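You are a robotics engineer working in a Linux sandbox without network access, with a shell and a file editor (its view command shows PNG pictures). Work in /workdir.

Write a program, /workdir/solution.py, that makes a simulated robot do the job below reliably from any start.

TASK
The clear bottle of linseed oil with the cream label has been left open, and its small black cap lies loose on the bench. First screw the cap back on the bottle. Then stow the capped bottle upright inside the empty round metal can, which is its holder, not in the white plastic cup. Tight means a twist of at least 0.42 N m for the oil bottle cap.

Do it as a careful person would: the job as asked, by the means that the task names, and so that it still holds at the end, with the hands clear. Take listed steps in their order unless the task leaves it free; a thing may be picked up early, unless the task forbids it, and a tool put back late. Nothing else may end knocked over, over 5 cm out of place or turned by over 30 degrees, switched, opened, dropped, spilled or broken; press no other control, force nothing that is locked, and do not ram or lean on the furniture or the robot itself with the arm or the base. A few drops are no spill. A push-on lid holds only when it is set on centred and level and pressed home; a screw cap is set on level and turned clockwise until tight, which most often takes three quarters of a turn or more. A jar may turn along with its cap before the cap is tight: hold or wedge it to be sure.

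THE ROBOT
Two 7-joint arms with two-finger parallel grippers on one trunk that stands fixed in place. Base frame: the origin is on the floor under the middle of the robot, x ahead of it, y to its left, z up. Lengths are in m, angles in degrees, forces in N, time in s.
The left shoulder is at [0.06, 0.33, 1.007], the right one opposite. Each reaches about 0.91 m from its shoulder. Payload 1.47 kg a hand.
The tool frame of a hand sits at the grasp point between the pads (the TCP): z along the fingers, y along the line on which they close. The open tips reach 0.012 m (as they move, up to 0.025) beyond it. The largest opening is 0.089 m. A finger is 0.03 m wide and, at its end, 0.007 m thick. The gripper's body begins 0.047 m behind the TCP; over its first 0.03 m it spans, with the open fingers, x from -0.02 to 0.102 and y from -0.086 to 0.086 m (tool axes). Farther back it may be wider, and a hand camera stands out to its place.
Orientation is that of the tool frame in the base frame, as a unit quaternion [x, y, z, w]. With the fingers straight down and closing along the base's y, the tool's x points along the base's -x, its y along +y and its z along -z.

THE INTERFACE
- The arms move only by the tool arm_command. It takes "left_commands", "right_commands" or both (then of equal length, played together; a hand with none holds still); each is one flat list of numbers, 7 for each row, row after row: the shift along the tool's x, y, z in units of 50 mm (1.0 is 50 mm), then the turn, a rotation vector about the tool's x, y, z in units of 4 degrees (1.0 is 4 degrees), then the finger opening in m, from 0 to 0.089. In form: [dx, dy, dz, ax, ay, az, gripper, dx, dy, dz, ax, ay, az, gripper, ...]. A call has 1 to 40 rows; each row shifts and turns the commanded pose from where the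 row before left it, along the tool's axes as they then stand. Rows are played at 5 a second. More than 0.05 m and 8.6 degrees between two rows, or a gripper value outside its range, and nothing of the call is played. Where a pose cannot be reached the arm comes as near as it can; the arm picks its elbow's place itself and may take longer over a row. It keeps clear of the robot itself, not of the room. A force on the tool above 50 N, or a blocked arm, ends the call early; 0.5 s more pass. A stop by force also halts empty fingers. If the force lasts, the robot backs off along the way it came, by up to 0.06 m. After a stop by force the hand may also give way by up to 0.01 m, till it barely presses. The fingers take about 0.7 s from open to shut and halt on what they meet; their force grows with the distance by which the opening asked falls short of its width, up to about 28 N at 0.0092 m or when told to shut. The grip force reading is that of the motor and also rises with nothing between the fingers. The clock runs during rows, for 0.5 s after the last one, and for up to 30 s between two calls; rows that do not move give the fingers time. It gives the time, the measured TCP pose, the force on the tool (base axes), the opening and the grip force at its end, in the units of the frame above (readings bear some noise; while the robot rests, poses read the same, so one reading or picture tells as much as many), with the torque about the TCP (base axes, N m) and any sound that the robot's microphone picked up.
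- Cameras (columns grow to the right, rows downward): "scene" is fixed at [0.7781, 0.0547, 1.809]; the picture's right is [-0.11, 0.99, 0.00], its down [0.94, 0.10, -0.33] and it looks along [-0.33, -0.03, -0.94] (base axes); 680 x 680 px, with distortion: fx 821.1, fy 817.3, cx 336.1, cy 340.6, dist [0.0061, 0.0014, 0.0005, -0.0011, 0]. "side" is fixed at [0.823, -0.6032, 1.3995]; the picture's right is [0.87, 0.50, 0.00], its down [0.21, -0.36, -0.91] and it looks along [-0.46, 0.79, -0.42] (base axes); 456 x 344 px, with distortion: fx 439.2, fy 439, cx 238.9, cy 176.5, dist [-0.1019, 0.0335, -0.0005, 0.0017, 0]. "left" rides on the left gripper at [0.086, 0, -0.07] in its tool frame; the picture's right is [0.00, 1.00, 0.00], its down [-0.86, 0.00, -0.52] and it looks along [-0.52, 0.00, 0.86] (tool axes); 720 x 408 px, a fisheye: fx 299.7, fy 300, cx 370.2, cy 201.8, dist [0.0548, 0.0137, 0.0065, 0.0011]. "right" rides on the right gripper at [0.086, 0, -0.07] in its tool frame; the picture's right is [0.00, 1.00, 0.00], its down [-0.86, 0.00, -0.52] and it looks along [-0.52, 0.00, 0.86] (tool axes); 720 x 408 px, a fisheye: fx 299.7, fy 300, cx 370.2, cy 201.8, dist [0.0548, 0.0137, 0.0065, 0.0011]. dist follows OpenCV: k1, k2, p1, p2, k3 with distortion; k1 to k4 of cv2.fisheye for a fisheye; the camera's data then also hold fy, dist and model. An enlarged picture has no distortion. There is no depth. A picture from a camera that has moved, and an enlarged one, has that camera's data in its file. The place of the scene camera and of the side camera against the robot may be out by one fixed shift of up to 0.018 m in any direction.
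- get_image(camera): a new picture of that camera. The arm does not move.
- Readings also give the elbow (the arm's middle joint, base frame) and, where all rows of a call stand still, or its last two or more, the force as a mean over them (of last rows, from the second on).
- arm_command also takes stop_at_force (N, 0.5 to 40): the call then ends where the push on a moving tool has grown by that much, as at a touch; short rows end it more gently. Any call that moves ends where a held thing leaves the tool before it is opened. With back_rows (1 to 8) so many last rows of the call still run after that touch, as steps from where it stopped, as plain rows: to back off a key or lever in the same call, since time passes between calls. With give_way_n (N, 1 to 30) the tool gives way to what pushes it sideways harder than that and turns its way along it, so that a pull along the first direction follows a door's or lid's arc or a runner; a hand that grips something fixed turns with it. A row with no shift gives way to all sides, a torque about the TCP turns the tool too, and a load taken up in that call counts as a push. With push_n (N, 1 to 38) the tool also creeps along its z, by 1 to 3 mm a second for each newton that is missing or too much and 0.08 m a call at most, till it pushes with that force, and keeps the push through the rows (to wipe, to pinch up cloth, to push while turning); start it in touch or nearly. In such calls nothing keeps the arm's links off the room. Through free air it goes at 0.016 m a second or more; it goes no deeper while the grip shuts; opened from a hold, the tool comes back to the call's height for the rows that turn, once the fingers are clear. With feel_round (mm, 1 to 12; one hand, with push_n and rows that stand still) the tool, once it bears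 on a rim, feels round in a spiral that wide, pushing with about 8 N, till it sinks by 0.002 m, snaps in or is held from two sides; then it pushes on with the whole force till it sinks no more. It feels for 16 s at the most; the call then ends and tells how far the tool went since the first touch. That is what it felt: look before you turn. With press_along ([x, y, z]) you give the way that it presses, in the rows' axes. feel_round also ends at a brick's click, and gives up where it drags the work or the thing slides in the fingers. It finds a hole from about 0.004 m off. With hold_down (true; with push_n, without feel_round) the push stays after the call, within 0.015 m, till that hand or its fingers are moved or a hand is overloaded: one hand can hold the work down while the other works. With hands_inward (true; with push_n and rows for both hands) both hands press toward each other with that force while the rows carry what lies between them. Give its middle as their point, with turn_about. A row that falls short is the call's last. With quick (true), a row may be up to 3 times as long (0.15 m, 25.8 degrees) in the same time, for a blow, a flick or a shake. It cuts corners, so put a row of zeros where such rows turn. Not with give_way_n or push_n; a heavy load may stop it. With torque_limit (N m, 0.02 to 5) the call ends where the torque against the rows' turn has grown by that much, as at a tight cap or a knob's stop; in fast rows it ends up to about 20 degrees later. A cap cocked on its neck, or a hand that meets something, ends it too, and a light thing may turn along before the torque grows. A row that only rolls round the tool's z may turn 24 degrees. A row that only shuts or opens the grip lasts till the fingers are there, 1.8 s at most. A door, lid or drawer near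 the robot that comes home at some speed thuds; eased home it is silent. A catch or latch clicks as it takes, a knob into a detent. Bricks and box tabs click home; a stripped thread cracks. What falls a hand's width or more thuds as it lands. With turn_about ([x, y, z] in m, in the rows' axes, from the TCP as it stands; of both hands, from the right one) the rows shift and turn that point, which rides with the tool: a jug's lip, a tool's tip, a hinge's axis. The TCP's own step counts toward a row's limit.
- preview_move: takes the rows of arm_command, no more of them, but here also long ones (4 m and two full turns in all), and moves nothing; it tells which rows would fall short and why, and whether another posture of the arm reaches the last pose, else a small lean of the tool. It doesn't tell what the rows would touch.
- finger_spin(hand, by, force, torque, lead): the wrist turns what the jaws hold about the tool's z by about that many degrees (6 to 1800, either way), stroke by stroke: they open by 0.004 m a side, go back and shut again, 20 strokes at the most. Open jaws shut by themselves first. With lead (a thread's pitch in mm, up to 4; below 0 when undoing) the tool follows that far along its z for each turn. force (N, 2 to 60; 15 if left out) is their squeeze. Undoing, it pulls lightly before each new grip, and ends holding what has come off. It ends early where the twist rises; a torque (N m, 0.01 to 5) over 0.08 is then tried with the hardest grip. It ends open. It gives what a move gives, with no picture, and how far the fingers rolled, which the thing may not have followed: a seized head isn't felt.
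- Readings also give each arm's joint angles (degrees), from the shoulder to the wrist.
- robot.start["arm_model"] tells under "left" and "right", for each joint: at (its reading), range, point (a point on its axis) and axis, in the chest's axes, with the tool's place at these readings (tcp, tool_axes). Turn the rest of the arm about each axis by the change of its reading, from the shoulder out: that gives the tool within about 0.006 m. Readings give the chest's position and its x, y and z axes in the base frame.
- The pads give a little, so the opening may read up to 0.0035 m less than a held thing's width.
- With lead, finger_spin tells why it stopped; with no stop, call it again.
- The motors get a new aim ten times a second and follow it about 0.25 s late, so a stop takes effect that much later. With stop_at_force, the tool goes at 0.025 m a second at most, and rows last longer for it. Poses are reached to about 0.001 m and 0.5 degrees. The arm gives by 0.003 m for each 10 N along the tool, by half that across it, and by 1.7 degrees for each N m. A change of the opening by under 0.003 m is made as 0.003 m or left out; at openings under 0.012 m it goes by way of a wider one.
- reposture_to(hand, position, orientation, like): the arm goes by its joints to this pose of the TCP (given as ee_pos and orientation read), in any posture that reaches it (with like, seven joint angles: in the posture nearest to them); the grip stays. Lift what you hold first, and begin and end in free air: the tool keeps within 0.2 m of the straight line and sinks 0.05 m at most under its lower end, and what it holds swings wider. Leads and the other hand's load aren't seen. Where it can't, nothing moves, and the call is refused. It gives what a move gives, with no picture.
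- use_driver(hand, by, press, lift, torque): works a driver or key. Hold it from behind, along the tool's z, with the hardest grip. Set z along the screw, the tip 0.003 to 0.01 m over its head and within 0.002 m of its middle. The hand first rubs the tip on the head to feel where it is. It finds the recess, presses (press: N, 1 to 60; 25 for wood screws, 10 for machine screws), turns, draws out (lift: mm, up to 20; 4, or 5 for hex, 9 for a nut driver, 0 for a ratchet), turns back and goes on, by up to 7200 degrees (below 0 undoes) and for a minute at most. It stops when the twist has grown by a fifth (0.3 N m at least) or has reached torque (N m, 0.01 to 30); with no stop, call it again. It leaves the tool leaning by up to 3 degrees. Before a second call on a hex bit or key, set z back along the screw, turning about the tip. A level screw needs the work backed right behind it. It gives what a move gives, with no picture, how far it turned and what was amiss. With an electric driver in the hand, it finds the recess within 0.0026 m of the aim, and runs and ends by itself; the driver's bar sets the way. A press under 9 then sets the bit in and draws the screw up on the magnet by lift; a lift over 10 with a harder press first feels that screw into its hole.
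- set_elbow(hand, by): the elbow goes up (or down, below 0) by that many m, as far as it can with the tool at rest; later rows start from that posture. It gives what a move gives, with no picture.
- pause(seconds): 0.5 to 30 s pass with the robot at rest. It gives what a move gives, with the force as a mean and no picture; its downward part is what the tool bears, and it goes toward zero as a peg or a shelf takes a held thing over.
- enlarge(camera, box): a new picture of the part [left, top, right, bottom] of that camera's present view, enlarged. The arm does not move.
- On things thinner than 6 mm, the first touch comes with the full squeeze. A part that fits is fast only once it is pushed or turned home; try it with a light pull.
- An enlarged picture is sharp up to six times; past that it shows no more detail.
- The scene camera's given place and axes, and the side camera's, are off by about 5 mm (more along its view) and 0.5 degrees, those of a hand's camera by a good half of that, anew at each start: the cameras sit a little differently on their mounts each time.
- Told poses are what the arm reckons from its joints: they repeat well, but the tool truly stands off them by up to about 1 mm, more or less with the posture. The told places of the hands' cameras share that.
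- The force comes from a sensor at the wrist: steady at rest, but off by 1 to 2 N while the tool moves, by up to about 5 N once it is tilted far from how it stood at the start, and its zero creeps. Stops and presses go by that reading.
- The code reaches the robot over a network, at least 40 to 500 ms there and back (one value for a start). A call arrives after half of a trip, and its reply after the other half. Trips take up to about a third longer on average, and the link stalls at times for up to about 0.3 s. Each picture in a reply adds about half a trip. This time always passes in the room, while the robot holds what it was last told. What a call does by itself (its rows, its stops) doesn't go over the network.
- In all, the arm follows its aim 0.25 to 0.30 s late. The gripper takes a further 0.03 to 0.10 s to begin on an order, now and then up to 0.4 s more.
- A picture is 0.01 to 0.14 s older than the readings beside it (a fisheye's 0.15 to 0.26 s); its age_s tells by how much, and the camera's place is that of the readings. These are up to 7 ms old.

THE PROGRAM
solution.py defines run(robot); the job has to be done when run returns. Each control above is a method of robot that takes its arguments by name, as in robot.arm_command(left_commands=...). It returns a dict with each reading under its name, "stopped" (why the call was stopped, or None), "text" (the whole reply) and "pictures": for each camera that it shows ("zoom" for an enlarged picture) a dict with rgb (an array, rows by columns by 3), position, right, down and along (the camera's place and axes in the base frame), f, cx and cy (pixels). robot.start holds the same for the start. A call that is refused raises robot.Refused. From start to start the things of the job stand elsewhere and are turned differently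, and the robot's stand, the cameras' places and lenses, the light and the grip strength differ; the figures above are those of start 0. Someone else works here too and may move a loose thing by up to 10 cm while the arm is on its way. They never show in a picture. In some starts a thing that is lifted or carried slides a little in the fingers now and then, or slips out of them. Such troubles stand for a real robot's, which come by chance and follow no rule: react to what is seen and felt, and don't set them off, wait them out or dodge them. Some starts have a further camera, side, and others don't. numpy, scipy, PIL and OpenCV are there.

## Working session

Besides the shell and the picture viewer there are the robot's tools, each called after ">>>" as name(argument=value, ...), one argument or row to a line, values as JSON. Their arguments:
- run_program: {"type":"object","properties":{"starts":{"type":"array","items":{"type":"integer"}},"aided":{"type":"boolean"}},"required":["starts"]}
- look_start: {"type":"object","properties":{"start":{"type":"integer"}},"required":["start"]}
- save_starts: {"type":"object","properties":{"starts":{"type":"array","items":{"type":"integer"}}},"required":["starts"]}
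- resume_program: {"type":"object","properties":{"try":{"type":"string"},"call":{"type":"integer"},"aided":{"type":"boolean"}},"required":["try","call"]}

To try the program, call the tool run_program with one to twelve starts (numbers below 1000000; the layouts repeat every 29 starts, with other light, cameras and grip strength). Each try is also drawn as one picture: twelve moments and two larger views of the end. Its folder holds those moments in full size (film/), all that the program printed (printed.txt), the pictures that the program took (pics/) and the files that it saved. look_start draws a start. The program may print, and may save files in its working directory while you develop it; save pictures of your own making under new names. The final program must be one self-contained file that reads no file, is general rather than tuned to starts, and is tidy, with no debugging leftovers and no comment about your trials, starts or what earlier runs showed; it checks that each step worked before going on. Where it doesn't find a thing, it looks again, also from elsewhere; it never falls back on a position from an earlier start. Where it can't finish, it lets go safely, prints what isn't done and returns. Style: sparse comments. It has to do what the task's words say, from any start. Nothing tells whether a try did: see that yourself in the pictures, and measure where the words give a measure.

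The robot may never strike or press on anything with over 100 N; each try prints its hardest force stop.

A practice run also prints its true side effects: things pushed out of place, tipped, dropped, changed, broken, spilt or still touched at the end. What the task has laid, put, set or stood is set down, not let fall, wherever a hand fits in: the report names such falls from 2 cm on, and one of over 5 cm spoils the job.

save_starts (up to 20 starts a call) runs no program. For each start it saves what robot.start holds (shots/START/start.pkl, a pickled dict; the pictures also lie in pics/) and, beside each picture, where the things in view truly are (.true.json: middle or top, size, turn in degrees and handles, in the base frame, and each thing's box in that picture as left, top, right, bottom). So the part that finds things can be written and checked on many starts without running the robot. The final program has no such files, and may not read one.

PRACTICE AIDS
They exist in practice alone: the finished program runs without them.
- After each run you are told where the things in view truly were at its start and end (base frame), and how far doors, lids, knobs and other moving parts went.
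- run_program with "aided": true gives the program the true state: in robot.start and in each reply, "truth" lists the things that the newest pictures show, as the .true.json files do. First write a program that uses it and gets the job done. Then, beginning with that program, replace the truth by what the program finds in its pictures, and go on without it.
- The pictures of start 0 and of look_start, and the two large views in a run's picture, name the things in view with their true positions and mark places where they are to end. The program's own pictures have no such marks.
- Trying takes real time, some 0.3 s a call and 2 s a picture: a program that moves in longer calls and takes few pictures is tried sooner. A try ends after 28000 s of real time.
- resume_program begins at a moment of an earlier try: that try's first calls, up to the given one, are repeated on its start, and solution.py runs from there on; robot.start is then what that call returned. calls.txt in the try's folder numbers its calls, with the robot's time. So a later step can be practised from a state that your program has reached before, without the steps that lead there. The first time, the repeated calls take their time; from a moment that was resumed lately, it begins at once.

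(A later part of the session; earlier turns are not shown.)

>>> run_program(
  starts=[31,35,236,69,64,48],
  aided=true,
)

```text
start 31: the program ran to its end; ended at 1515 s after 1514 calls; force stops 0; side effects: none; picture: runs/035_start31/film.png
truly, at the start (base frame, m): linseed oil bottle middle [0.72, 0.071, 0.964], turned -157.0 degrees; quench can middle [0.493, -0.062, 0.925], turned 32.0 degrees; oil bottle cap middle [0.55, 0.2, 0.888], turned 180.0 degrees; mixing cup middle [0.63, -0.05, 0.918], turned 180.0 degrees
truly, at the end (base frame, m): linseed oil bottle middle [0.543, 0.083, 0.965], turned 168.0 degrees; quench can middle [0.493, -0.062, 0.925], turned 32.0 degrees; oil bottle cap middle [0.576, 0.094, 1.037], turned -47.0 degrees; vice jaw middle [0.433, 0.62, 0.95], slid to -0.0 (shut 0.0, open 0.08); cordless drill middle [0.721, -0.497, 0.991], turned -118.0 degrees
truly, parts that move: vice jaw slides from 0 (shut) to 80 (open) mm: -0 at the start, -0 to -0 on the way, -0 at the end; vice screw bar turns from 0 (shut) to 200 (open) degrees: 0 at the start, 0 to 0 on the way, 0 at the end
Toppled 44 ([0.533, 0.098, 0.965], 25)
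Setback: test
Setback: the bottle is not to be seen
Setback: the right hand fell short of its aim
Setback: the bottle is not held as it should be
Setback: the right hand fell short of its aim
Setback: the right hand fell short of its aim
Setback: the right hand fell short of its aim
Setback: the left hand fell short of its aim
Setback: the right hand fell short of its aim
Setback: the right hand fell short of its aim
Setback: the right hand fell short of its aim
Setback: the bottle is not held as it should be
Not done: the cap is tight, but the bottle is not known to stand in the can.

start 35: the program ran to its end; ended at 402 s after 289 calls; force stops 0; side effects: none; picture: runs/035_start35/film.png
truly, at the start (base frame, m): linseed oil bottle middle [0.61, 0.112, 0.964], turned -13.0 degrees; quench can middle [0.512, -0.332, 0.925], turned 31.0 degrees; mixing cup middle [0.63, -0.05, 0.918], turned -180.0 degrees
truly, at the end (base frame, m): linseed oil bottle middle [0.513, -0.334, 0.968], turned -16.0 degrees; quench can middle [0.512, -0.332, 0.925], turned 31.0 degrees; oil bottle cap middle [0.513, -0.334, 1.048], turned -49.0 degrees; vice jaw middle [0.433, 0.62, 0.95], slid to -0.0 (shut 0.0, open 0.08); cordless drill middle [0.722, -0.496, 0.991], turned -120.0 degrees; vice screw bar middle [0.358, 0.62, 0.926], turned to 0.0 degrees (shut 0.0, open 200.0)
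truly, parts that move: vice jaw slides from 0 (shut) to 80 (open) mm: -0 at the start, -0 to -0 on the way, -0 at the end; vice screw bar turns from 0 (shut) to 200 (open) degrees: 0 at the start, 0 to 0 on the way, 0 at the end; left side bench drawer slides from 0 (shut) to 385 (open) mm: 0 at the start, 0 to 0 on the way, 0 at the end
Toppled -92 ([0.518, 0.01, 0.965], 26)
Setback: test
Toppled -62 ([0.54, -0.061, 0.91], 90)
Setback: test
Setback: stopped in row 8 (right hand): the force on the tool changed by as much as was asked; the commanded pose now lies on the row's line, as far along as the tool got
Setback: stopped in row 8 (right hand): the force on the tool changed by as much as was asked; the commanded pose now lies on the row's line, as far along as the tool got
Setback: stopped in row 9 (right hand): the force on the tool changed by as much as was asked; the commanded pose now lies on the row's line, as far along as the tool got
Setback: stopped in row 16 (right hand): the force on the tool changed by as much as was asked; the commanded pose now lies on the row's line, as far along as the tool got
Done: the cap is tight and the bottle stands in the can.

start 236: the program ran to its end; ended at 2030 s after 1752 calls; force stops 0; side effects: none; picture: runs/035_start236/film.png
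truly, at the start (base frame, m): linseed oil bottle middle [0.776, 0.147, 0.964], turned 5.0 degrees; quench can middle [0.522, -0.245, 0.925], turned 112.0 degrees
truly, at the end (base frame, m): linseed oil bottle middle [0.595, 0.008, 0.965], turned -3.0 degrees; quench can middle [0.522, -0.245, 0.925], turned 112.0 degrees; oil bottle cap middle [0.598, -0.026, 1.037], turned -42.0 degrees; vice jaw middle [0.483, 0.62, 0.95], slid to -0.0 (shut 0.0, open 0.08); vice screw bar middle [0.408, 0.62, 0.926], turned to 0.0 degrees (shut 0.0, open 200.0); cordless drill middle [0.772, -0.496, 0.991], turned -120.0 degrees
truly, parts that move: vice jaw slides from 0 (shut) to 80 (open) mm: -0 at the start, -0 to -0 on the way, -0 at the end; vice screw bar turns from 0 (shut) to 200 (open) degrees: 0 at the start, 0 to 0 on the way, 0 at the end; left side bench drawer slides from 0 (shut) to 385 (open) mm: 0 at the start, 0 to 0 on the way, 0 at the end; right side bench drawer slides from 0 (shut) to 385 (open) mm: 0 at the start, 0 to 0 on the way, 0 at the end
Toppled -89 ([0.595, 0.008, 0.965], 26)
Setback: test
Setback: the bottle is not to be seen
Setback: the bottle is not to be seen
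Setback: the bottle is not held as it should be
Setback: the bottle is not to be seen
Setback: the bottle is not held as it should be
Toppled -61 ([0.595, 0.008, 0.965], 26)
Setback: test
Setback: the bottle is not held as it should be
Setback: the bottle is not held as it should be
Setback: the bottle is not to be seen
Setback: the bottle is not to be seen
Setback: the bottle is not held as it should be
Not done: the cap is tight, but the bottle is not known to stand in the can.

start 69: the program ran to its end; ended at 294 s after 223 calls; force stops 0; side effects: none; picture: runs/035_start69/film.png
truly, at the start (base frame, m): linseed oil bottle middle [0.595, 0.048, 0.964], turned 73.0 degrees; quench can middle [0.507, -0.448, 0.925], turned 36.0 degrees; vice jaw middle [0.433, 0.57, 0.95], slid to -0.0 (shut 0.0, open 0.08); vice screw bar middle [0.358, 0.57, 0.926], turned to 0.0 degrees (shut 0.0, open 200.0)
truly, at the end (base frame, m): linseed oil bottle middle [0.559, 0.009, 0.965], turned 67.0 degrees; quench can middle [0.507, -0.448, 0.925], turned 36.0 degrees; vice jaw middle [0.433, 0.57, 0.95], slid to -0.0 (shut 0.0, open 0.08); vice screw bar middle [0.358, 0.57, 0.926], turned to 0.0 degrees (shut 0.0, open 200.0); oil bottle cap middle [0.592, 0.014, 1.037], turned -71.0 degrees; cordless drill middle [0.722, -0.546, 0.991], turned -120.0 degrees; mixing cup middle [0.63, -0.1, 0.918], turned 180.0 degrees
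truly, parts that move: vice jaw slides from 0 (shut) to 80 (open) mm: -0 at the start, -0 to -0 on the way, -0 at the end; vice screw bar turns from 0 (shut) to 200 (open) degrees: 0 at the start, 0 to 0 on the way, 0 at the end; left side bench drawer slides from 0 (shut) to 385 (open) mm: 0 at the start, 0 to 0 on the way, 0 at the end
Toppled 14 ([0.559, 0.009, 0.965], 25)
Setback: test
Setback: the left hand fell short of its aim
Setback: the bottle is not where it was
Setback: the bottle is not where it was
Setback: the bottle is not where it was
Setback: the bottle is not where it was
Setback: the bottle is not where it was
Setback: the bottle is not where it was
Setback: the bottle is not where it was
Setback: the bottle is not where it was
Setback: the bottle is not where it was
Setback: the bottle is not where it was
Not done: the cap is tight, but the bottle is not known to stand in the can.

start 64: the program ran to its end; ended at 391 s after 304 calls; force stops 0; side effects: none; picture: runs/035_start64/film.png
truly, at the start (base frame, m): linseed oil bottle middle [0.61, 0.112, 0.964], turned -13.0 degrees; quench can middle [0.512, -0.332, 0.925], turned 31.0 degrees; oil bottle cap middle [0.55, 0.2, 0.888], turned -180.0 degrees
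truly, at the end (base frame, m): linseed oil bottle middle [0.513, -0.333, 0.968], turned -177.0 degrees; quench can middle [0.512, -0.332, 0.925], turned 31.0 degrees; oil bottle cap middle [0.513, -0.333, 1.048], turned 159.0 degrees; vice jaw middle [0.433, 0.62, 0.95], slid to -0.0 (shut 0.0, open 0.08); cordless drill middle [0.721, -0.497, 0.991], turned -119.0 degrees; vice screw bar middle [0.358, 0.62, 0.926], turned to 0.0 degrees (shut 0.0, open 200.0)
truly, parts that move: vice jaw slides from 0 (shut) to 80 (open) mm: -0 at the start, -0 to -0 on the way, -0 at the end; vice screw bar turns from 0 (shut) to 200 (open) degrees: 0 at the start, 0 to 0 on the way, 0 at the end
Toppled 4 ([0.559, 0.055, 0.965], 26)
Setback: test
Setback: the right hand fell short of its aim
Toppled 22 ([0.624, 0.092, 0.91], 90)
Setback: test
Done: the cap is tight and the bottle stands in the can.

start 48: the program ran to its end; ended at 1308 s after 1277 calls; force stops 0; side effects: none; picture: runs/035_start48/film.png
truly, at the start (base frame, m): linseed oil bottle middle [0.806, 0.163, 0.964], turned 102.0 degrees; quench can middle [0.722, -0.169, 0.925], turned 88.0 degrees; vice screw bar middle [0.408, 0.67, 0.926], turned to 0.0 degrees (shut 0.0, open 200.0); vice jaw middle [0.483, 0.67, 0.95], slid to -0.0 (shut 0.0, open 0.08)
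truly, at the end (base frame, m): linseed oil bottle middle [0.613, 0.082, 0.965], turned 88.0 degrees; quench can middle [0.722, -0.169, 0.925], turned 88.0 degrees; oil bottle cap middle [0.648, 0.087, 1.037], turned -53.0 degrees; vice jaw middle [0.483, 0.67, 0.95], slid to -0.0 (shut 0.0, open 0.08); vice screw bar middle [0.408, 0.67, 0.926], turned to 0.0 degrees (shut 0.0, open 200.0)
truly, parts that move: vice screw bar turns from 0 (shut) to 200 (open) degrees: 0 at the start, 0 to 0 on the way, 0 at the end; vice jaw slides from 0 (shut) to 80 (open) mm: -0 at the start, -0 to -0 on the way, -0 at the end; left side bench drawer slides from 0 (shut) to 385 (open) mm: 0 at the start, 0 to 0 on the way, 0 at the end; right side bench drawer slides from 0 (shut) to 385 (open) mm: 0 at the start, 0 to 0 on the way, 0 at the end
Setback: the left hand fell short of its aim
Toppled 12 ([0.613, 0.082, 0.965], 26)
Setback: test
Setback: the bottle is not where it was
Setback: the bottle is not where it was
Setback: the bottle is not to be seen
Setback: the bottle is not where it was
Setback: the bottle is not held as it should be
Setback: the bottle is not where it was
Setback: the bottle is not where it was
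Setback: the bottle is not where it was
Setback: the bottle is not where it was
Setback: the bottle is not where it was
Setback: the left hand fell short of its aim
Setback: the left hand fell short of its aim
Setback: the left hand fell short of its aim
Not done: the hands are not clear.
Not done: the cap is tight, but the bottle is not known to stand in the can.
```

```bash
cd /workdir; grep -n -B12 -m1 "Setback" runs/035_start48/log.txt | cut -c1-250; echo; grep -v "enlarge<\|rest<\|look<" runs/035_start64/log.txt | sed -n '/Toppled/,$p' | cut -c1-220 | head -90
```

```text
115-83 park<tighten  t142.2 l [0.4198,0.3308,1.2087] F[0.7,1.1,0.7] w0.0884 g0.0 q[-8,-54,4,139,8,50,-6] 
116-84 set_grip<let_go<withdraw<tighten  t144.5 r [0.5677,0.0747,0.9562] F[0.5,-0.5,0.5] w0.0888 g0.1 q[-76,-61,117,125,33,-35,35]  #bottle[0.575,0.077,0.964]^0 #cap[0.575,0.077,1.044]^0
117-85 move<withdraw<tighten  t146.1 r [0.5204,0.0607,0.9651] F[0.5,-0.6,0.3] w0.0888 g0.1 q[-66,-58,114,134,36,-36,34] 
118-86 move<withdraw<tighten  t148.0 r [0.5207,0.0633,1.1132] F[0.6,-0.4,0.2] w0.0888 g0.2 q[-45,-38,83,125,25,5,17] 
119-87 park<park_both<topple_then_stow  t151.8 r [0.4188,-0.3265,1.2122] F[0.3,-0.3,0.4] w0.0888 g0.0 q[-9,-51,1,136,20,55,-29] 
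120-88 park<park_both<topple_then_stow  t153.9 r [0.4182,-0.3275,1.2122] F[0.5,-0.2,0.1] w0.0888 g0.2 q[-18,-54,10,137,18,53,-14] 
121-89 travel<topple_then_stow  t160.2 l [0.5664,0.0329,1.1157] F[0.2,0.2,0.2] w0.0 g22.6 q[-120,-66,60,49,89,128,175] left hand out of reach,approached as far as the arm can: row 26 (row 26: joint 7 at its end (1 is at the shoulder); short by 0.007 
122-90 park<travel<topple_then_stow  t162.8 l [0.4196,0.3306,1.2105] F[0.3,0.0,0.0] w0.0888 g0.1 q[-118,-61,40,86,52,134,118] 
123-91 park<travel<topple_then_stow  t168.9 l [0.4206,0.3301,1.2099] F[0.7,1.0,0.9] w0.0888 g0.1 q[-51,-62,23,135,46,67,-36] 
124-92 move<travel<topple_then_stow  t174.9 l [0.5666,0.0335,1.1163] F[0.1,0.1,0.3] w0.0888 g0.1 q[-122,-66,60,47,90,129,175] left hand out of reach,approached as far as the arm can: row 26 (row 26: joint 7 at its end (1 is at the shoulder); short by
125-93 rest<move<travel<topple_then_stow  
126-94 move<travel<topple_then_stow  t177.0 l [0.5665,0.0336,1.1163] F[-0.1,0.1,0.4] w0.0888 g0.0 q[-122,-65,60,47,90,129,176] left hand out of reach,approached as far as the arm can: row 1 (row 1: joint 7 at its end (1 is at the shoulder); short by 
127:>> Setback: the left hand fell short of its aim

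>> Toppled 4 ([0.559, 0.055, 0.965], 26)
>> Setback: test
   find scene r0.045 h0.090 -> ([0.5098, -0.3366], [1.004, 1.0, 0.0])
   find scene r0.038 h0.075 -> ([0.6281, -0.0518], [1.012, 1.0, 0.0])
   find scene r0.017 h0.172 -> None
104 travel<look_down<search<survey  t154.4 r [0.4597,-0.3361,1.1293] F[-0.1,0.2,-0.1] w0.0887 g0.0 q[1,-50,-2,153,-3,27,2] 
   find right r0.017 h0.172 -> None
113 park<park_both<search<survey  t158.1 r [0.42,-0.3293,1.2098] F[0.4,-0.2,-0.4] w0.0887 g0.0 q[1,-53,0,138,-2,50,3] 
114 travel<look_down<search<survey  t160.9 l [0.4998,0.0808,1.1312] F[0.4,-0.3,0.5] w0.0887 g0.1 q[-14,-33,40,135,50,27,-36] 
   find left r0.017 h0.172 -> None
123 park<park_both<search<survey  t166.2 l [0.4207,0.3297,1.2103] F[0.6,-0.5,0.4] w0.0887 g0.0 q[-18,-46,0,132,35,65,-54] 
124 park<park_both<search<survey  t168.6 l [0.4204,0.3303,1.2107] F[0.2,-0.1,0.6] w0.0887 g0.0 q[-32,-57,17,136,32,57,-25] 
125 travel<look_down<search<survey  t171.5 r [0.4996,-0.0798,1.1301] F[-0.4,-0.1,0.1] w0.0887 g0.0 q[23,-25,6,138,8,18,-6] 
   find right r0.017 h0.172 -> None
134 park<park_both<search<survey  t176.7 r [0.4204,-0.3287,1.2106] F[-0.3,-0.2,0.6] w0.0887 g0.1 q[20,-52,-20,133,5,56,-30] 
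135 park<park_both<search<survey  t179.2 r [0.4203,-0.3297,1.2099] F[-0.1,0.3,0.1] w0.0887 g0.1 q[1,-53,0,138,0,50,0] 
136 travel<look_down<search<survey  t180.4 l [0.5,0.35,1.13] F[0.7,-0.3,0.5] w0.0887 g0.1 q[-31,-43,25,146,40,29,-30] 
   find left r0.017 h0.172 -> None
145 park<park_both<search<survey  t184.1 l [0.4196,0.3303,1.2101] F[0.3,-0.1,0.2] w0.0887 g0.0 q[-33,-58,18,137,31,57,-22] 
146 travel<look_down<search<survey  t185.3 r [0.4997,-0.3504,1.1308] F[-0.1,0.4,0.2] w0.0887 g0.0 q[-1,-40,-1,148,-2,22,1] 
   find right r0.017 h0.172 -> None
155 park<park_both<search<survey  t189.8 r [0.4205,-0.3303,1.2105] F[-0.3,0.3,-0.1] w0.0887 g0.0 q[-1,-53,2,138,-1,50,3] 
156 travel<look_down<search<survey  t192.6 l [0.6497,0.0799,1.1307] F[1.0,-0.3,0.4] w0.0887 g0.0 q[-46,3,70,113,-7,16,5] 
   find left r0.017 h0.172 -> None
165 travel<look_down<find_fallen<locate<search<survey  t198.6 l [0.8606,0.4551,1.1286] F[0.4,-0.1,0.8] w0.0887 g0.1 q[-28,42,34,58,-34,36,16] 
   find left r0.017 h0.172 -> None
>> lying 0.46 [ 1.   -0.05 -0.  ] [0.84326471 0.41273529 0.9094    ] [-0.11934419 -0.02556836]
175 park<park_both<search<survey  t205.2 l [0.4208,0.3302,1.2104] F[0.3,-0.1,0.8] w0.0887 g0.0 q[-34,-58,20,136,27,56,-13] 
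176 park<park_both<search<survey  t206.3 l [0.4206,0.3298,1.2102] F[0.2,-0.2,0.5] w0.0887 g0.1 q[-29,-56,15,137,28,56,-22] 
177 travel<look_down<search<survey  t209.6 r [0.6492,-0.0803,1.1299] F[-0.3,-0.1,0.3] w0.0887 g0.0 q[9,1,14,113,-1,16,0] 
   find right r0.017 h0.172 -> None
186 travel<look_down<find_fallen<locate<search<survey  t215.8 r [0.8343,-0.6308,1.1276] F[0.1,0.3,-0.4] w0.0887 g0.1 q[-18,46,-8,48,8,37,-3] 
   find right r0.017 h0.172 -> None
>> lying 0.77 [0. 1. 0.] [ 0.84079602 -0.58744279  0.9094    ] [1.62357761 0.        ]
196 park<find_fallen<locate<search<survey  t222.7 r [0.42,-0.331,1.2101] F[0.1,-0.1,-0.4] w0.0887 g0.2 q[0,-50,6,135,-17,55,32] 
197 park<find_fallen<locate<search<survey  t224.2 r [0.4207,-0.3313,1.2096] F[-0.3,0.0,0.3] w0.0887 g0.2 q[13,-54,-8,138,-13,51,10] 
>> found {'can': [0.51, -0.337], 'cup': [0.628, -0.052], 'bottle': [0.841, -0.653]} 0.4240000000000001 {'bottle': np.float64(89.99999999999999)}
198 travel<pick_lying<stand_bottle_up  t228.7 r [0.6145,-0.5602,1.1146] F[-0.8,0.3,0.3] w0.0887 g0.1 q[131,-42,-118,46,-38,107,-98] 
199 move<travel<pick_lying<stand_bottle_up  t229.8 r [0.6394,-0.5701,1.1024] F[-0.9,-1.2,2.6] w0.0897 g1.0 q[148,-53,-126,20,-44,114,-104] right hand out of reach,approached as far as the arm can: row 2 (row 2: the arm i
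201 move<travel<pick_lying<stand_bottle_up  t231.7 r [0.6404,-0.5701,1.1019] F[-0.8,-0.2,2.7] w0.0897 g1.2 q[148,-52,-127,21,-44,113,-104] right hand out of reach,approached as far as the arm can: row 1 (row 1: the arm i
>> Setback: the right hand fell short of its aim
204 move<withdraw<park<clear_hands  t235.1 r [0.612,-0.5588,1.1127] F[-0.7,0.5,-0.4] w0.0887 g0.1 q[130,-41,-119,48,-37,106,-98] 
205 park<clear_hands  t237.3 r [0.4201,-0.3305,1.2083] F[-0.2,0.4,0.2] w0.0887 g0.1 q[63,-26,-42,92,-18,107,-72] 
206 park<clear_hands  t240.9 r [0.42,-0.3307,1.2088] F[0.0,0.5,0.1] w0.0887 g0.2 q[20,-54,-11,138,-19,53,15] 
   find scene r0.045 h0.090 -> ([0.5099, -0.3366], [1.005, 1.0, 0.0])
   find scene r0.038 h0.075 -> ([0.628, -0.0519], [1.012, 1.0, 0.0])
   find scene r0.017 h0.172 -> ([0.5914, 0.0623], [0.985, 0.542, 0.097])
>> found {'can': [0.51, -0.337], 'cup': [0.628, -0.052], 'bottle': [0.591, 0.062]} 0.4240000000000001 {}
209 travel<topple_then_stow  t246.1 l [0.5441,0.0436,1.1142] F[-0.4,-0.8,0.4] w0.0 g22.4 q[-105,-48,89,63,51,109,117] 
210 move<travel<topple_then_stow  t247.3 l [0.5436,0.0433,1.0593] F[-0.1,-0.6,0.3] w0.0 g22.8 q[-98,-51,87,75,52,102,113] 
211 topple_then_stow  t250.6 l [0.6363,0.0796,1.0593] F[0.2,-0.5,0.1] w0.0 g23.0 q[-128,-55,100,47,57,107,115] heard: thud #bottle[0.624,0.092,0.91]^90 #cap[0.701,0.113,0.91]^90
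213 move<withdraw<park<topple_then_stow  t252.9 l [0.6091,0.0928,1.1146] F[-0.4,-0.4,0.2] w0.0 g22.8 q[-127,-50,97,45,55,113,115] 
214 park<topple_then_stow  t255.2 l [0.4204,0.3312,1.2107] F[-0.4,0.0,0.2] w0.0887 g0.0 q[-86,-38,49,90,30,114,81] 
215 park<topple_then_stow  t259.5 l [0.4202,0.3306,1.21] F[0.0,-0.4,0.7] w0.0887 g0.1 q[-30,-56,16,137,30,56,-23] 
216 truth<topple_then_stow scene
>> Toppled 22 ([0.624, 0.092, 0.91], 90)
>> Setback: test
   find scene r0.045 h0.090 -> ([0.5098, -0.3366], [1.004, 1.0, 0.0])
   find scene r0.038 h0.075 -> ([0.6281, -0.0519], [1.011, 1.0, 0.0])
   find scene r0.017 h0.172 -> None
226 travel<look_down<find_fallen<locate<survey  t266.1 l [0.7017,0.1115,1.1303] F[0.1,-1.4,0.6] w0.0887 g0.0 q[-36,15,58,103,-31,21,21] 
   find left r0.017 h0.172 -> None
>> lying 0.87 [0.97 0.26 0.  ] [0.70138278 0.11278469 0.9094    ] [ 0.72239778 -0.08307553]
236 park<find_fallen<locate<survey  t272.4 l [0.4194,0.3297,1.2093] F[0.4,-0.8,0.4] w0.0887 g0.0 q[-32,-52,10,134,41,65,-49] 
237 park<find_fallen<locate<survey  t274.5 l [0.42,0.3297,1.2103] F[0.5,-0.8,0.8] w0.0887 g0.1 q[-41,-59,20,136,39,61,-31] 
>> found {'can': [0.51, -0.337], 'cup': [0.628, -0.052], 'bottle': [0.638, 0.096]} 0.4240000000000001 {'bottle': np.float64(14.999999999999998)}
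238 travel<pick_lying<stand_bottle_up  t276.9 l [0.6141,0.1042,1.1151] F[0.4,-1.2,-0.2] w0.0887 g0.1 q[-130,-43,114,47,41,107,20] 
239 move<travel<pick_lying<stand_bottle_up  t278.7 l [0.6365,0.0942,0.9893] F[0.1,-0.5,0.8] w0.0887 g0.0 q[-120,-48,112,69,44,89,15] 
240 move<pick_lying<stand_bottle_up  t282.5 l [0.6366,0.0945,0.9108] F[-0.3,-0.6,0.5] w0.0887 g0.1 q[-117,-51,115,79,46,78,13] 
241 set_grip<clasp<pick_lying<stand_bottle_up  t283.8 l [0.6365,0.0947,0.9106] F[-0.1,-0.5,0.4] w0.0648 g0.1 q[-117,-51,115,79,46,78,13] 
242 set_grip<clasp<pick_lying<stand_bottle_up  t285.6 l [0.6365,0.0946,0.9107] F[0.1,-0.5,1.5] w0.058 g27.2 q[-117,-51,115,79,46,78,13]  #bottle[0.624,0.091,0.909]^90 #cap[0.701,0.111,0.909]^90
>> tipping 0.037903093102748205 [0.584 0.21  0.911] 0.0
>> carry 0.0 True [0.61105732 0.15291602 0.911     ] [0.584 0.21  0.911] 0.0
243 move<carry<stand_bottle_up  t288.7 l [0.6367,0.0952,1.0212] F[-0.1,-0.2,-2.1] w0.058 g27.1 q[-123,-47,113,63,43,93,17]  #bottle[0.624,0.092,1.02]^90 #cap[0.701,0.112,1.019]^90
244 move<carry<stand_bottle_up  t290.4 l [0.6097,0.151,1.0208] F[-0.1,-0.5,-1.9] w0.058 g27.6 q[-114,-39,109,80,36,87,4]  #bottle[0.597,0.149,1.019]^90 #cap[0.676,0.159,1.019]^90
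245 move<carry<stand_bottle_up  t292.1 l [0.5832,0.2088,1.0216] F[0.1,-0.7,-1.4] w0.058 g27.6 q[-108,-32,102,92,31,82,-8]  #bottle[0.571,0.208,1.02]^90 #cap[0.65,0.208,1.019]^90
246 lower<touch_down<carry<stand_bottle_up  t298.8 l [0.5832,0.2091,0.9109] F[0.1,-0.3,-1.2] w0.058 g27.7 q[-109,-36,109,104,37,67,-12] stopped in row 30 (left hand): the force on the tool changed by as much as was asked
247 set_grip<let_go<tip_up<stand_bottle_up  t300.2 l [0.5833,0.2091,0.9109] F[0.1,-0.4,0.7] w0.0887 g0.0 q[-109,-36,109,104,37,68,-12]  #bottle[0.571,0.21,0.91]^90 #cap[0.65,0.21,0.91]^90
248 move<tip_up<stand_bottle_up  t301.8 l [0.5847,0.2095,0.9184] F[-0.4,-0.7,0.5] w0.0887 g0.0 q[-143,-55,126,58,38,113,-8] 
249 move<tip_up<stand_bottle_up  t303.1 l [0.5839,0.2103,0.9109] F[-0.2,-0.3,0.6] w0.0887 g0.0 q[-143,-55,126,59,38,113,-8] 
250 set_grip<clasp<tip_up<stand_bottle_up  t304.5 l [0.5839,0.2103,0.9109] F[-0.3,-0.5,0.6] w0.0648 g0.0 q[-142,-55,126,59,38,112,-8] 
251 set_grip<clasp<tip_up<stand_bottle_up  t305.8 l [0.5838,0.2102,0.911] F[-1.0,-0.5,1.2] w0.0576 g27.2 q[-142,-55,126,59,38,112,-8]  #bottle[0.571,0.21,0.909]^90 #cap[0.65,0.21,0.909]^90
252 move<tip_up<stand_bottle_up  t307.0 l [0.5844,0.2106,0.9354] F[-0.3,-0.4,-1.9] w0.0576 g27.5 q[-132,-47,119,74,37,100,-10]  #bottle[0.572,0.21,0.931]^80 #cap[0.65,0.21,0.945]^80
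253 move<tip_up<stand_bottle_up  t308.2 l [0.584,0.2102,0.9633] F[-0.3,-0.5,-1.7] w0.0576 g27.7 q[-107,-32,106,100,33,73,-10]  #bottle[0.573,0.21,0.955]^60 #cap[0.642,0.21,0.995]^60
254 move<tip_up<stand_bottle_up  t309.9 l [0.5837,0.2101,0.9884] F[0.4,-0.4,-1.4] w0.0576 g27.6 q[-69,-28,79,128,39,32,-13]  #bottle[0.579,0.21,0.976]^30 #cap[0.619,0.21,1.045]^30
255 move<tip_up<stand_bottle_up  t311.5 l [0.5831,0.2104,0.9858] F[0.6,-0.3,-1.1] w0.0576 g27.8 q[-76,-8,102,147,38,-29,-14]  #bottle[0.585,0.21,0.973]^1 #cap[0.585,0.211,1.052]^1
256 lower<touch_down<tip_up<stand_bottle_up  t314.6 l [0.5843,0.2098,0.9773] F[1.0,-0.4,0.5] w0.0576 g28.1 q[-82,-10,106,148,32,-30,-8] stopped in row 12 (left hand): the force on the tool changed by as much as was asked
257 set_grip<let_go<tip_up<stand_bottle_up  t316.0 l [0.5843,0.2097,0.9773] F[0.8,-0.7,1.2] w0.0887 g0.0 q[-82,-10,106,148,32,-30,-7]  #bottle[0.586,0.209,0.964]^0 #cap[0.586,0.209,1.044]^0
258 move<withdraw<park<stand_bottle_up  t317.5 l [0.5409,0.2108,1.0015] F[0.7,-0.6,1.2] w0.0887 g0.1 q[-71,16,110,147,64,-47,-49] 
259 move<withdraw<park<stand_bottle_up  t319.1 l [0.5408,0.2113,1.1145] F[0.6,-0.4,1.2] w0.0887 g0.0 q[-78,26,126,128,91,-54,-86] 
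```

```bash
cd /workdir; grep -v "enlarge<\|rest<\|look<\|  find" runs/035_start35/log.txt | sed -n '/Toppled -62/,$p' | cut -c1-200 | head -80
```

```text
>> Toppled -62 ([0.54, -0.061, 0.91], 90)
>> Setback: test
119 travel<look_down<find_fallen<locate<survey  t176.8 r [0.5439,-0.1423,1.1298] F[0.4,0.2,0.0] w0.0888 g0.0 q[15,-23,6,136,7,16,-5] 
>> lying 0.9 [ 0.1  -0.99 -0.  ] [ 0.54741096 -0.14178082  0.9094    ] [-0.1390701  0.6316029]
129 park<find_fallen<locate<survey  t182.4 r [0.419,-0.3309,1.2098] F[0.2,-0.1,0.1] w0.0888 g0.0 q[13,-53,-14,136,5,53,-23] 
130 park<find_fallen<locate<survey  t183.9 r [0.4199,-0.3315,1.2098] F[0.4,-0.1,-0.4] w0.0888 g0.0 q[-1,-53,1,138,1,50,-1] 
>> found {'can': [0.507, -0.332], 'cup': [0.624, -0.049], 'bottle': [0.541, -0.077]} 0.4240000000000001 {'bottle': np.float64(-84.00000000000001)}
131 travel<pick_lying<stand_bottle_up  t187.4 r [0.5405,-0.0776,1.1144] F[0.0,0.0,-0.3] w0.0888 g0.0 q[-13,22,55,74,-18,93,123] 
132 move<travel<pick_lying<stand_bottle_up  t189.3 r [0.5412,-0.0786,0.9877] F[0.6,0.1,0.0] w0.0888 g0.0 q[-19,21,55,97,-18,72,124] 
133 move<pick_lying<stand_bottle_up  t191.6 r [0.5406,-0.078,0.9583] F[0.2,0.0,0.0] w0.0888 g0.0 q[-20,22,55,100,-20,68,126] stopped in row 8 (right hand): the force on the tool changed by as much as 
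>> Setback: stopped in row 8 (right hand): the force on the tool changed by as much as was asked; the commanded pose now lies on the row's line, as far along as the tool got
136 move<withdraw<park<clear_hands  t196.8 r [0.5418,-0.078,1.1152] F[0.5,0.1,0.1] w0.0888 g0.1 q[-13,23,56,72,-19,94,123] 
137 park<clear_hands  t199.1 r [0.4211,-0.3303,1.2098] F[-0.2,0.2,-0.1] w0.0888 g0.1 q[-43,-20,31,93,10,104,73] 
138 park<clear_hands  t202.6 r [0.4216,-0.3302,1.2095] F[0.3,-0.2,-0.3] w0.0888 g0.1 q[-8,-53,5,138,8,50,-6] 
147 travel<look_down<find_fallen<locate<survey  t208.1 r [0.5442,-0.1409,1.1303] F[0.3,0.2,-0.6] w0.0888 g0.1 q[7,-23,14,135,16,18,-12] 
>> lying 0.91 [ 0.1  -0.99 -0.  ] [ 0.54732432 -0.14164865  0.9094    ] [-0.10959122  0.63796876]
157 park<find_fallen<locate<survey  t214.3 r [0.4228,-0.3296,1.2093] F[0.4,0.2,-0.7] w0.0888 g0.0 q[4,-50,-9,135,14,54,-30] 
158 park<find_fallen<locate<survey  t215.9 r [0.4225,-0.3293,1.2098] F[0.3,0.3,-0.8] w0.0888 g0.1 q[-9,-53,5,138,9,50,-7] 
>> found {'can': [0.507, -0.331], 'cup': [0.625, -0.048], 'bottle': [0.54, -0.077]} 0.4240000000000001 {'bottle': np.float64(-84.00000000000001)}
159 travel<pick_lying<stand_bottle_up  t219.5 r [0.542,-0.0758,1.1133] F[0.8,0.2,-0.9] w0.0888 g0.2 q[-18,28,66,72,-25,96,127] 
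160 move<travel<pick_lying<stand_bottle_up  t221.4 r [0.5414,-0.0762,0.9884] F[0.3,-0.2,0.4] w0.0888 g0.0 q[-26,28,67,95,-26,75,129] 
161 move<pick_lying<stand_bottle_up  t223.7 r [0.5414,-0.0758,0.9591] F[-0.1,0.0,1.0] w0.0888 g0.1 q[-26,29,66,98,-28,71,131] stopped in row 8 (right hand): the force on the tool changed by as much as
>> Setback: stopped in row 8 (right hand): the force on the tool changed by as much as was asked; the commanded pose now lies on the row's line, as far along as the tool got
164 move<withdraw<park<clear_hands  t228.1 r [0.5416,-0.0764,1.1144] F[0.1,-0.2,-0.6] w0.0888 g0.0 q[-18,27,66,72,-24,96,127] 
165 park<clear_hands  t230.4 r [0.4204,-0.3305,1.21] F[0.1,0.6,-0.4] w0.0888 g0.1 q[-55,-23,38,92,15,106,69] 
166 park<clear_hands  t233.9 r [0.4206,-0.3308,1.2098] F[0.4,-0.1,0.1] w0.0888 g0.1 q[-17,-54,9,138,17,51,-13] 
175 travel<look_down<find_fallen<locate<survey  t239.6 r [0.5431,-0.1418,1.1304] F[0.3,-0.2,0.2] w0.0888 g0.0 q[-2,-24,23,135,26,19,-19] 
>> lying 0.91 [ 0.1  -0.99 -0.  ] [ 0.54730137 -0.14078082  0.9094    ] [-0.13558888  0.59754808]
185 park<find_fallen<locate<survey  t245.1 r [0.4198,-0.3313,1.2096] F[0.0,-0.1,0.0] w0.0888 g0.1 q[-5,-50,-5,135,22,56,-36] 
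186 park<find_fallen<locate<survey  t246.6 r [0.4193,-0.3318,1.2102] F[0.2,-0.4,0.1] w0.0888 g0.0 q[-17,-54,9,138,18,52,-14] 
>> found {'can': [0.507, -0.331], 'cup': [0.625, -0.048], 'bottle': [0.54, -0.076]} 0.4240000000000001 {'bottle': np.float64(-84.00000000000001)}
187 travel<pick_lying<stand_bottle_up  t250.1 r [0.5398,-0.0773,1.1152] F[0.5,-0.2,-0.3] w0.0888 g0.1 q[-102,-34,102,72,33,99,92] 
188 move<travel<pick_lying<stand_bottle_up  t252.0 r [0.5396,-0.0768,0.989] F[0.6,-0.4,-0.2] w0.0888 g0.0 q[-93,-37,101,94,37,80,87] 
189 move<pick_lying<stand_bottle_up  t254.4 r [0.5406,-0.0761,0.9582] F[0.1,-0.3,0.8] w0.0888 g0.1 q[-92,-38,102,98,39,76,86] stopped in row 9 (right hand): the force on the tool changed by as much as
>> Setback: stopped in row 9 (right hand): the force on the tool changed by as much as was asked; the commanded pose now lies on the row's line, as far along as the tool got
192 move<withdraw<park<clear_hands  t259.6 r [0.54,-0.0765,1.1147] F[0.1,-0.2,-0.2] w0.0888 g0.1 q[-102,-35,100,71,34,100,91] 
193 park<clear_hands  t261.9 r [0.4194,-0.329,1.2104] F[0.2,0.0,0.0] w0.0888 g0.1 q[-65,-27,43,92,19,107,65] 
194 park<clear_hands  t265.4 r [0.4208,-0.3291,1.2101] F[0.7,-0.3,0.4] w0.0888 g0.1 q[-23,-55,13,137,23,53,-17] 
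203 travel<look_down<find_fallen<locate<survey  t270.9 r [0.5431,-0.1407,1.1294] F[0.1,0.0,0.1] w0.0888 g0.0 q[-12,-26,32,134,34,21,-25] 
>> lying 0.91 [ 0.16 -0.99 -0.  ] [ 0.54740541 -0.14164865  0.9094    ] [-0.11963528  0.65035159]
213 park<find_fallen<locate<survey  t277.1 r [0.4207,-0.3289,1.2106] F[0.2,-0.1,-0.2] w0.0888 g0.1 q[-12,-50,0,134,27,58,-40] 
214 park<find_fallen<locate<survey  t278.6 r [0.4206,-0.3288,1.2103] F[0.1,-0.2,0.0] w0.0888 g0.0 q[-24,-55,13,137,24,54,-18] 
>> found {'can': [0.507, -0.331], 'cup': [0.626, -0.048], 'bottle': [0.537, -0.077]} 0.4240000000000001 {'bottle': np.float64(-81.0)}
215 travel<pick_lying<stand_bottle_up  t283.0 r [0.5368,-0.077,1.1148] F[0.3,0.1,-0.3] w0.0888 g0.1 q[-100,-37,95,72,38,101,86] 
216 move<travel<pick_lying<stand_bottle_up  t285.0 r [0.5368,-0.0778,0.9886] F[-0.1,-0.1,0.1] w0.0888 g0.0 q[-91,-42,95,94,42,83,81] 
217 move<pick_lying<stand_bottle_up  t288.9 r [0.5371,-0.0778,0.9202] F[0.2,-0.2,-0.5] w0.0888 g0.0 q[-91,-46,99,102,47,75,78] stopped in row 16 (right hand): the force on the tool changed by as much 
>> Setback: stopped in row 16 (right hand): the force on the tool changed by as much as was asked; the commanded pose now lies on the row's line, as far along as the tool got
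220 move<withdraw<park<clear_hands  t294.3 r [0.5362,-0.0775,1.1148] F[0.3,-0.5,-0.2] w0.0888 g0.1 q[-99,-38,94,73,38,101,86] 
221 park<clear_hands  t296.6 r [0.4178,-0.328,1.2095] F[0.3,0.1,-0.3] w0.0888 g0.0 q[-70,-30,45,93,22,108,58] 
222 park<clear_hands  t300.1 r [0.4177,-0.3287,1.2087] F[0.1,-0.8,0.1] w0.0888 g0.1 q[-28,-56,15,138,27,55,-21] 
231 travel<look_down<find_fallen<locate<survey  t305.7 r [0.5425,-0.1409,1.1296] F[0.2,-0.2,0.1] w0.0888 g0.1 q[-17,-28,36,134,40,21,-29] 
>> lying 0.92 [ 0.1  -0.99 -0.  ] [ 0.54748649 -0.14164865  0.9094    ] [-0.11912143  0.62829463]
241 park<find_fallen<locate<survey  t312.0 r [0.4187,-0.3292,1.2092] F[0.3,-0.1,-0.2] w0.0888 g0.1 q[-18,-50,3,135,32,60,-44] 
242 park<find_fallen<locate<survey  t314.3 r [0.4185,-0.3284,1.2099] F[0.2,-0.2,0.2] w0.0888 g0.0 q[-29,-57,16,137,29,56,-22] 
>> found {'can': [0.507, -0.331], 'cup': [0.63, -0.047], 'bottle': [0.541, -0.077]} 0.4240000000000001 {'bottle': np.float64(-84.00000000000001)}
243 travel<pick_lying<stand_bottle_up  t317.8 r [0.5396,-0.0757,1.1153] F[0.2,0.0,0.1] w0.0888 g0.0 q[-100,-42,91,71,43,104,87] 
244 move<travel<pick_lying<stand_bottle_up  t319.7 r [0.54,-0.0759,0.9894] F[0.3,-0.3,0.1] w0.0888 g0.1 q[-91,-48,91,94,48,87,82] 
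245 move<pick_lying<stand_bottle_up  t323.6 r [0.5401,-0.0755,0.91] F[0.2,-0.2,0.0] w0.0888 g0.1 q[-91,-52,96,101,53,78,79]  #cup[0.647,-0.044,0.918]^0
246 set_grip<clasp<pick_lying<stand_bottle_up  t324.9 r [0.5401,-0.0757,0.9101] F[0.2,-0.3,-0.1] w0.0648 g0.1 q[-91,-52,96,101,53,78,79] 
247 set_grip<clasp<pick_lying<stand_bottle_up  t326.8 r [0.5403,-0.0758,0.9103] F[0.5,-0.1,0.2] w0.0585 g27.4 q[-91,-52,96,101,53,78,79]  #bottle[0.539,-0.061,0.91]^90 #cap[0.547,-0.14,0.909]^90
>> tipping 0.06903976850021036 [ 0.584 -0.19   0.911] -10.0
>> carry 1.9060426772338874 True [ 0.51231994 -0.18325373  0.911     ] [ 0.584 -0.19   0.911] -10.0
248 move<carry<stand_bottle_up  t329.9 r [0.5406,-0.0767,1.021] F[0.0,0.1,-2.4] w0.0585 g27.9 q[-92,-46,90,89,46,90,83]  #bottle[0.539,-0.062,1.02]^90 #cap[0.547,-0.141,1.02]^90
249 move<carry<stand_bottle_up  t331.8 r [0.5618,-0.1331,1.0214] F[0.4,0.4,-2.2] w0.0585 g28.0 q[-98,-38,96,91,38,86,44]  #bottle[0.552,-0.122,1.02]^90 #cap[0.606,-0.181,1.02]^90
250 move<carry<stand_bottle_up  t333.7 r [0.5831,-0.1895,1.0206] F[0.2,0.2,-2.4] w0.0585 g27.8 q[-106,-32,103,91,32,82,4]  #bottle[0.568,-0.187,1.02]^90 #cap[0.647,-0.201,1.02]^90
251 lower<touch_down<carry<stand_bottle_up  t340.5 r [0.5838,-0.1898,0.9104] F[0.0,-0.4,-2.0] w0.0585 g28.0 q[-107,-38,108,103,39,68,0] stopped in row 30 (right hand): the force on the tool changed by
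252 set_grip<let_go<tip_up<stand_bottle_up  t342.0 r [0.5829,-0.1899,0.9105] F[-0.2,0.0,0.1] w0.0888 g0.0 q[-107,-38,108,103,39,68,0]  #bottle[0.57,-0.185,0.91]^90 #cap[0.648,-0.199,0.91]^90
253 move<tip_up<stand_bottle_up  t343.9 r [0.5837,-0.1899,0.9182] F[0.2,0.1,0.1] w0.0888 g0.1 q[-143,-54,126,60,43,113,3] 
254 move<tip_up<stand_bottle_up  t345.2 r [0.5833,-0.1898,0.9109] F[0.4,0.0,0.0] w0.0888 g0.0 q[-142,-55,126,61,43,112,3] 
255 set_grip<clasp<tip_up<stand_bottle_up  t346.5 r [0.5834,-0.1898,0.9111] F[0.3,0.1,-0.1] w0.0648 g0.1 q[-142,-54,126,61,43,112,3]  #bottle[0.57,-0.185,0.909]^90 #cap[0.648,-0.199,0.908]^90
256 set_grip<clasp<tip_up<stand_bottle_up  t347.8 r [0.5833,-0.1897,0.9113] F[0.0,-0.1,0.0] w0.0576 g27.5 q[-142,-54,126,61,43,112,3]  #bottle[0.569,-0.187,0.909]^91 #cap[0.648,-0.2,0.908]^91
257 move<tip_up<stand_bottle_up  t349.1 r [0.5836,-0.19,0.935] F[0.3,0.1,-2.8] w0.0576 g27.6 q[-131,-47,119,75,40,101,1]  #bottle[0.57,-0.187,0.93]^81 #cap[0.647,-0.201,0.943]^81
258 move<tip_up<stand_bottle_up  t350.4 r [0.5837,-0.1901,0.9639] F[0.3,-0.4,-2.1] w0.0576 g28.2 q[-107,-34,106,98,34,75,2]  #bottle[0.572,-0.188,0.954]^61 #cap[0.64,-0.2,0.994]^61
259 move<tip_up<stand_bottle_up  t352.1 r [0.5838,-0.1904,0.9888] F[0.0,-0.2,-1.9] w0.0576 g27.8 q[-71,-35,83,125,37,36,3]  #bottle[0.578,-0.189,0.975]^31 #cap[0.619,-0.196,1.044]^31
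260 move<tip_up<stand_bottle_up  t353.8 r [0.5837,-0.1902,0.9858] F[0.3,0.0,-2.1] w0.0576 g27.5 q[-69,-34,97,142,48,-14,2]  #bottle[0.586,-0.19,0.971]^1 #cap[0.587,-0.19,1.051]^1
261 lower<touch_down<tip_up<stand_bottle_up  t356.7 r [0.5844,-0.19,0.979] F[1.0,0.2,0.1] w0.0576 g27.7 q[-71,-33,100,142,47,-16,3] stopped in row 11 (right hand): the force on the tool changed by as 
262 set_grip<let_go<tip_up<stand_bottle_up  t358.2 r [0.5844,-0.19,0.979] F[0.6,0.0,0.2] w0.0888 g0.1 q[-71,-33,100,142,47,-16,3]  #bottle[0.586,-0.19,0.964]^0 #cap[0.586,-0.19,1.044]^0
263 move<withdraw<park<stand_bottle_up  t359.7 r [0.5414,-0.1818,1.0037] F[0.3,0.3,0.0] w0.0888 g0.1 q[-52,-42,84,147,53,-6,2] 
264 move<withdraw<park<stand_bottle_up  t361.4 r [0.5411,-0.1817,1.1145] F[0.1,0.0,-0.1] w0.0888 g0.1 q[-47,-53,64,140,46,16,2] 
265 park<stand_bottle_up  t364.1 r [0.4197,-0.3276,1.2094] F[0.2,0.0,-0.4] w0.0888 g0.0 q[-38,-60,23,136,30,57,-14] 
```

```bash
cd /workdir; grep -v "enlarge<\|look<\|  find" runs/035_start48/log.txt | tail -42 | cut -c1-330
```

```text
1231 park<park_both<search<survey  t1251.6 l [0.4205,0.3295,1.2096] F[1.1,2.5,-0.3] w0.0888 g0.0 q[-14,-47,-2,132,32,64,-52] 
1232 park<park_both<search<survey  t1253.5 l [0.4203,0.3299,1.2089] F[0.9,1.8,0.6] w0.0888 g0.1 q[-30,-57,16,137,29,55,-22] 
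1233 travel<look_down<search<survey  t1255.8 r [0.5014,-0.0806,1.1297] F[0.5,0.6,0.7] w0.0888 g0.1 q[31,-25,-2,138,-1,17,1] 
1234 rest<look_down<search<survey  
1240 park<park_both<search<survey  t1260.9 r [0.4225,-0.3312,1.2114] F[1.0,1.0,0.5] w0.0888 g0.1 q[28,-54,-25,133,-4,56,-24] 
1241 park<park_both<search<survey  t1263.4 r [0.4217,-0.331,1.212] F[0.8,0.5,0.7] w0.0888 g0.0 q[9,-53,-5,138,-9,50,6] 
>> found {'can': [0.718, -0.172], 'cup': [0.676, -0.001], 'bottle': [0.465, 0.392]} 0.47200000000000014 {}
1242 travel<reach_bottle<move_bottle<stow<topple_then_stow  t1267.7 r [0.4392,0.3358,1.1325] F[-4.2,-24.0,1.2] w0.0888 g0.2 q[32,29,34,84,-36,15,23] 
1243 park<travel<reach_bottle<move_bottle<stow<topple_then_stow  t1271.8 r [0.4154,-0.3171,1.2457] F[0.5,1.0,0.3] w0.0888 g0.1 q[-3,-31,-14,111,33,88,-76] 
1244 park<travel<reach_bottle<move_bottle<stow<topple_then_stow  t1274.4 r [0.4159,-0.3172,1.2455] F[0.7,0.6,0.0] w0.0888 g0.0 q[-31,-56,17,130,26,60,-20] 
1245 untwist<park<travel<reach_bottle<move_bottle<stow<topple_then_stow  t1276.0 r [0.42,-0.33,1.2106] F[1.1,0.7,0.7] w0.0888 g0.0 q[0,-53,0,138,0,50,0] 
1246 rest<untwist<park<travel<reach_bottle<move_bottle<stow<topple_then_stow  
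1247 move<travel<reach_bottle<move_bottle<stow<topple_then_stow  t1281.3 r [0.4401,0.337,1.132] F[-2.7,-23.0,-0.5] w0.0888 g0.0 q[24,33,46,82,-49,19,31] 
1248 rest<move<travel<reach_bottle<move_bottle<stow<topple_then_stow  
1249 move<travel<reach_bottle<move_bottle<stow<topple_then_stow  t1283.4 r [0.442,0.3413,1.1292] F[0.7,-26.1,-2.2] w0.0888 g0.1 q[26,34,45,80,-49,21,30] 
>> Setback: the bottle is not where it was
1251 rest<clear_hands  
1252 park<clear_hands  t1285.8 l [0.4192,0.3424,1.2104] F[0.1,28.4,3.0] w0.0852 g0.1 q[-30,-56,14,137,29,55,-23] left hand out of reach,approached as far as the arm can: row 1 (row 1: the arm would meet the other arm; short by 0.012 m and 1.0 degrees)
1255 untwist<park<clear_hands  t1287.8 l [0.4619,0.3362,1.2124] F[-32.4,17.9,0.8] w0.0892 g0.1 q[2,-45,-3,135,2,45,-3] 
1256 rest<untwist<park<clear_hands  
1257 move<park<clear_hands  t1290.1 l [0.432,0.337,1.2118] F[-6.1,32.5,3.4] w0.0852 g0.1 q[0,-51,-1,138,0,47,-1] left hand out of reach,approached as far as the arm can: row 2 (row 2: the arm would meet the other arm; short by 0.005 m and 0.0 degrees)
1258 rest<move<park<clear_hands  
1259 move<park<clear_hands  t1292.2 l [0.43,0.3366,1.2108] F[-4.4,34.1,3.2] w0.0848 g0.0 q[0,-52,-1,138,0,47,0] left hand out of reach,approached as far as the arm can: row 1 (row 1: the arm would meet the other arm; short by 0.01 m and 0.0 degrees)
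>> Setback: the left hand fell short of its aim
1260 rest<clear_hands  
1261 park<clear_hands  t1294.3 l [0.43,0.3366,1.2108] F[-4.3,34.2,3.1] w0.0848 g0.1 q[0,-52,-1,138,0,47,0] left hand out of reach,approached as far as the arm can: row 1 (row 1: the arm would meet the other arm; short by 0.012 m and 1.0 degrees)
1264 untwist<park<clear_hands  t1295.8 l [0.4613,0.3362,1.2121] F[-32.2,18.2,0.5] w0.0892 g0.1 q[2,-45,-4,135,2,45,-4] 
1265 rest<untwist<park<clear_hands  
1266 move<park<clear_hands  t1298.2 l [0.4324,0.3373,1.2125] F[-6.2,32.5,3.4] w0.0852 g0.1 q[0,-51,-1,138,0,47,-1] left hand out of reach,approached as far as the arm can: row 2 (row 2: the arm would meet the other arm; short by 0.005 m and 0.0 degrees)
1267 rest<move<park<clear_hands  
1268 move<park<clear_hands  t1300.3 l [0.4303,0.3365,1.2106] F[-4.2,33.8,3.2] w0.0848 g0.1 q[0,-52,-1,138,0,47,-1] left hand out of reach,approached as far as the arm can: row 1 (row 1: the arm would meet the other arm; short by 0.011 m and 0.0 degrees)
>> Setback: the left hand fell short of its aim
1269 rest<clear_hands  
1270 park<clear_hands  t1302.5 l [0.4302,0.3365,1.2105] F[-4.2,33.9,3.2] w0.0848 g0.0 q[0,-52,-1,138,0,47,-1] left hand out of reach,approached as far as the arm can: row 1 (row 1: the arm would meet the other arm; short by 0.012 m and 1.0 degrees)
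1273 untwist<park<clear_hands  t1303.9 l [0.4617,0.3361,1.2126] F[-32.0,17.8,0.2] w0.0892 g0.0 q[2,-45,-3,135,2,45,-4] 
1274 rest<untwist<park<clear_hands  
1275 move<park<clear_hands  t1306.3 l [0.4321,0.3373,1.2118] F[-6.6,32.3,3.2] w0.0852 g0.0 q[0,-52,-2,138,0,47,-1] left hand out of reach,approached as far as the arm can: row 2 (row 2: the arm would meet the other arm; short by 0.005 m and 0.0 degrees)
1276 rest<move<park<clear_hands  
1277 move<park<clear_hands  t1308.4 l [0.4296,0.3365,1.2111] F[-3.5,34.6,3.0] w0.0844 g0.1 q[0,-52,-1,139,0,47,-1] left hand out of reach,approached as far as the arm can: row 1 (row 1: the arm would meet the other arm; short by 0.011 m and 0.0 degrees)
>> Setback: the left hand fell short of its aim
>> Not done: the hands are not clear.
>> Not done: the cap is tight, but the bottle is not known to stand in the can.
```

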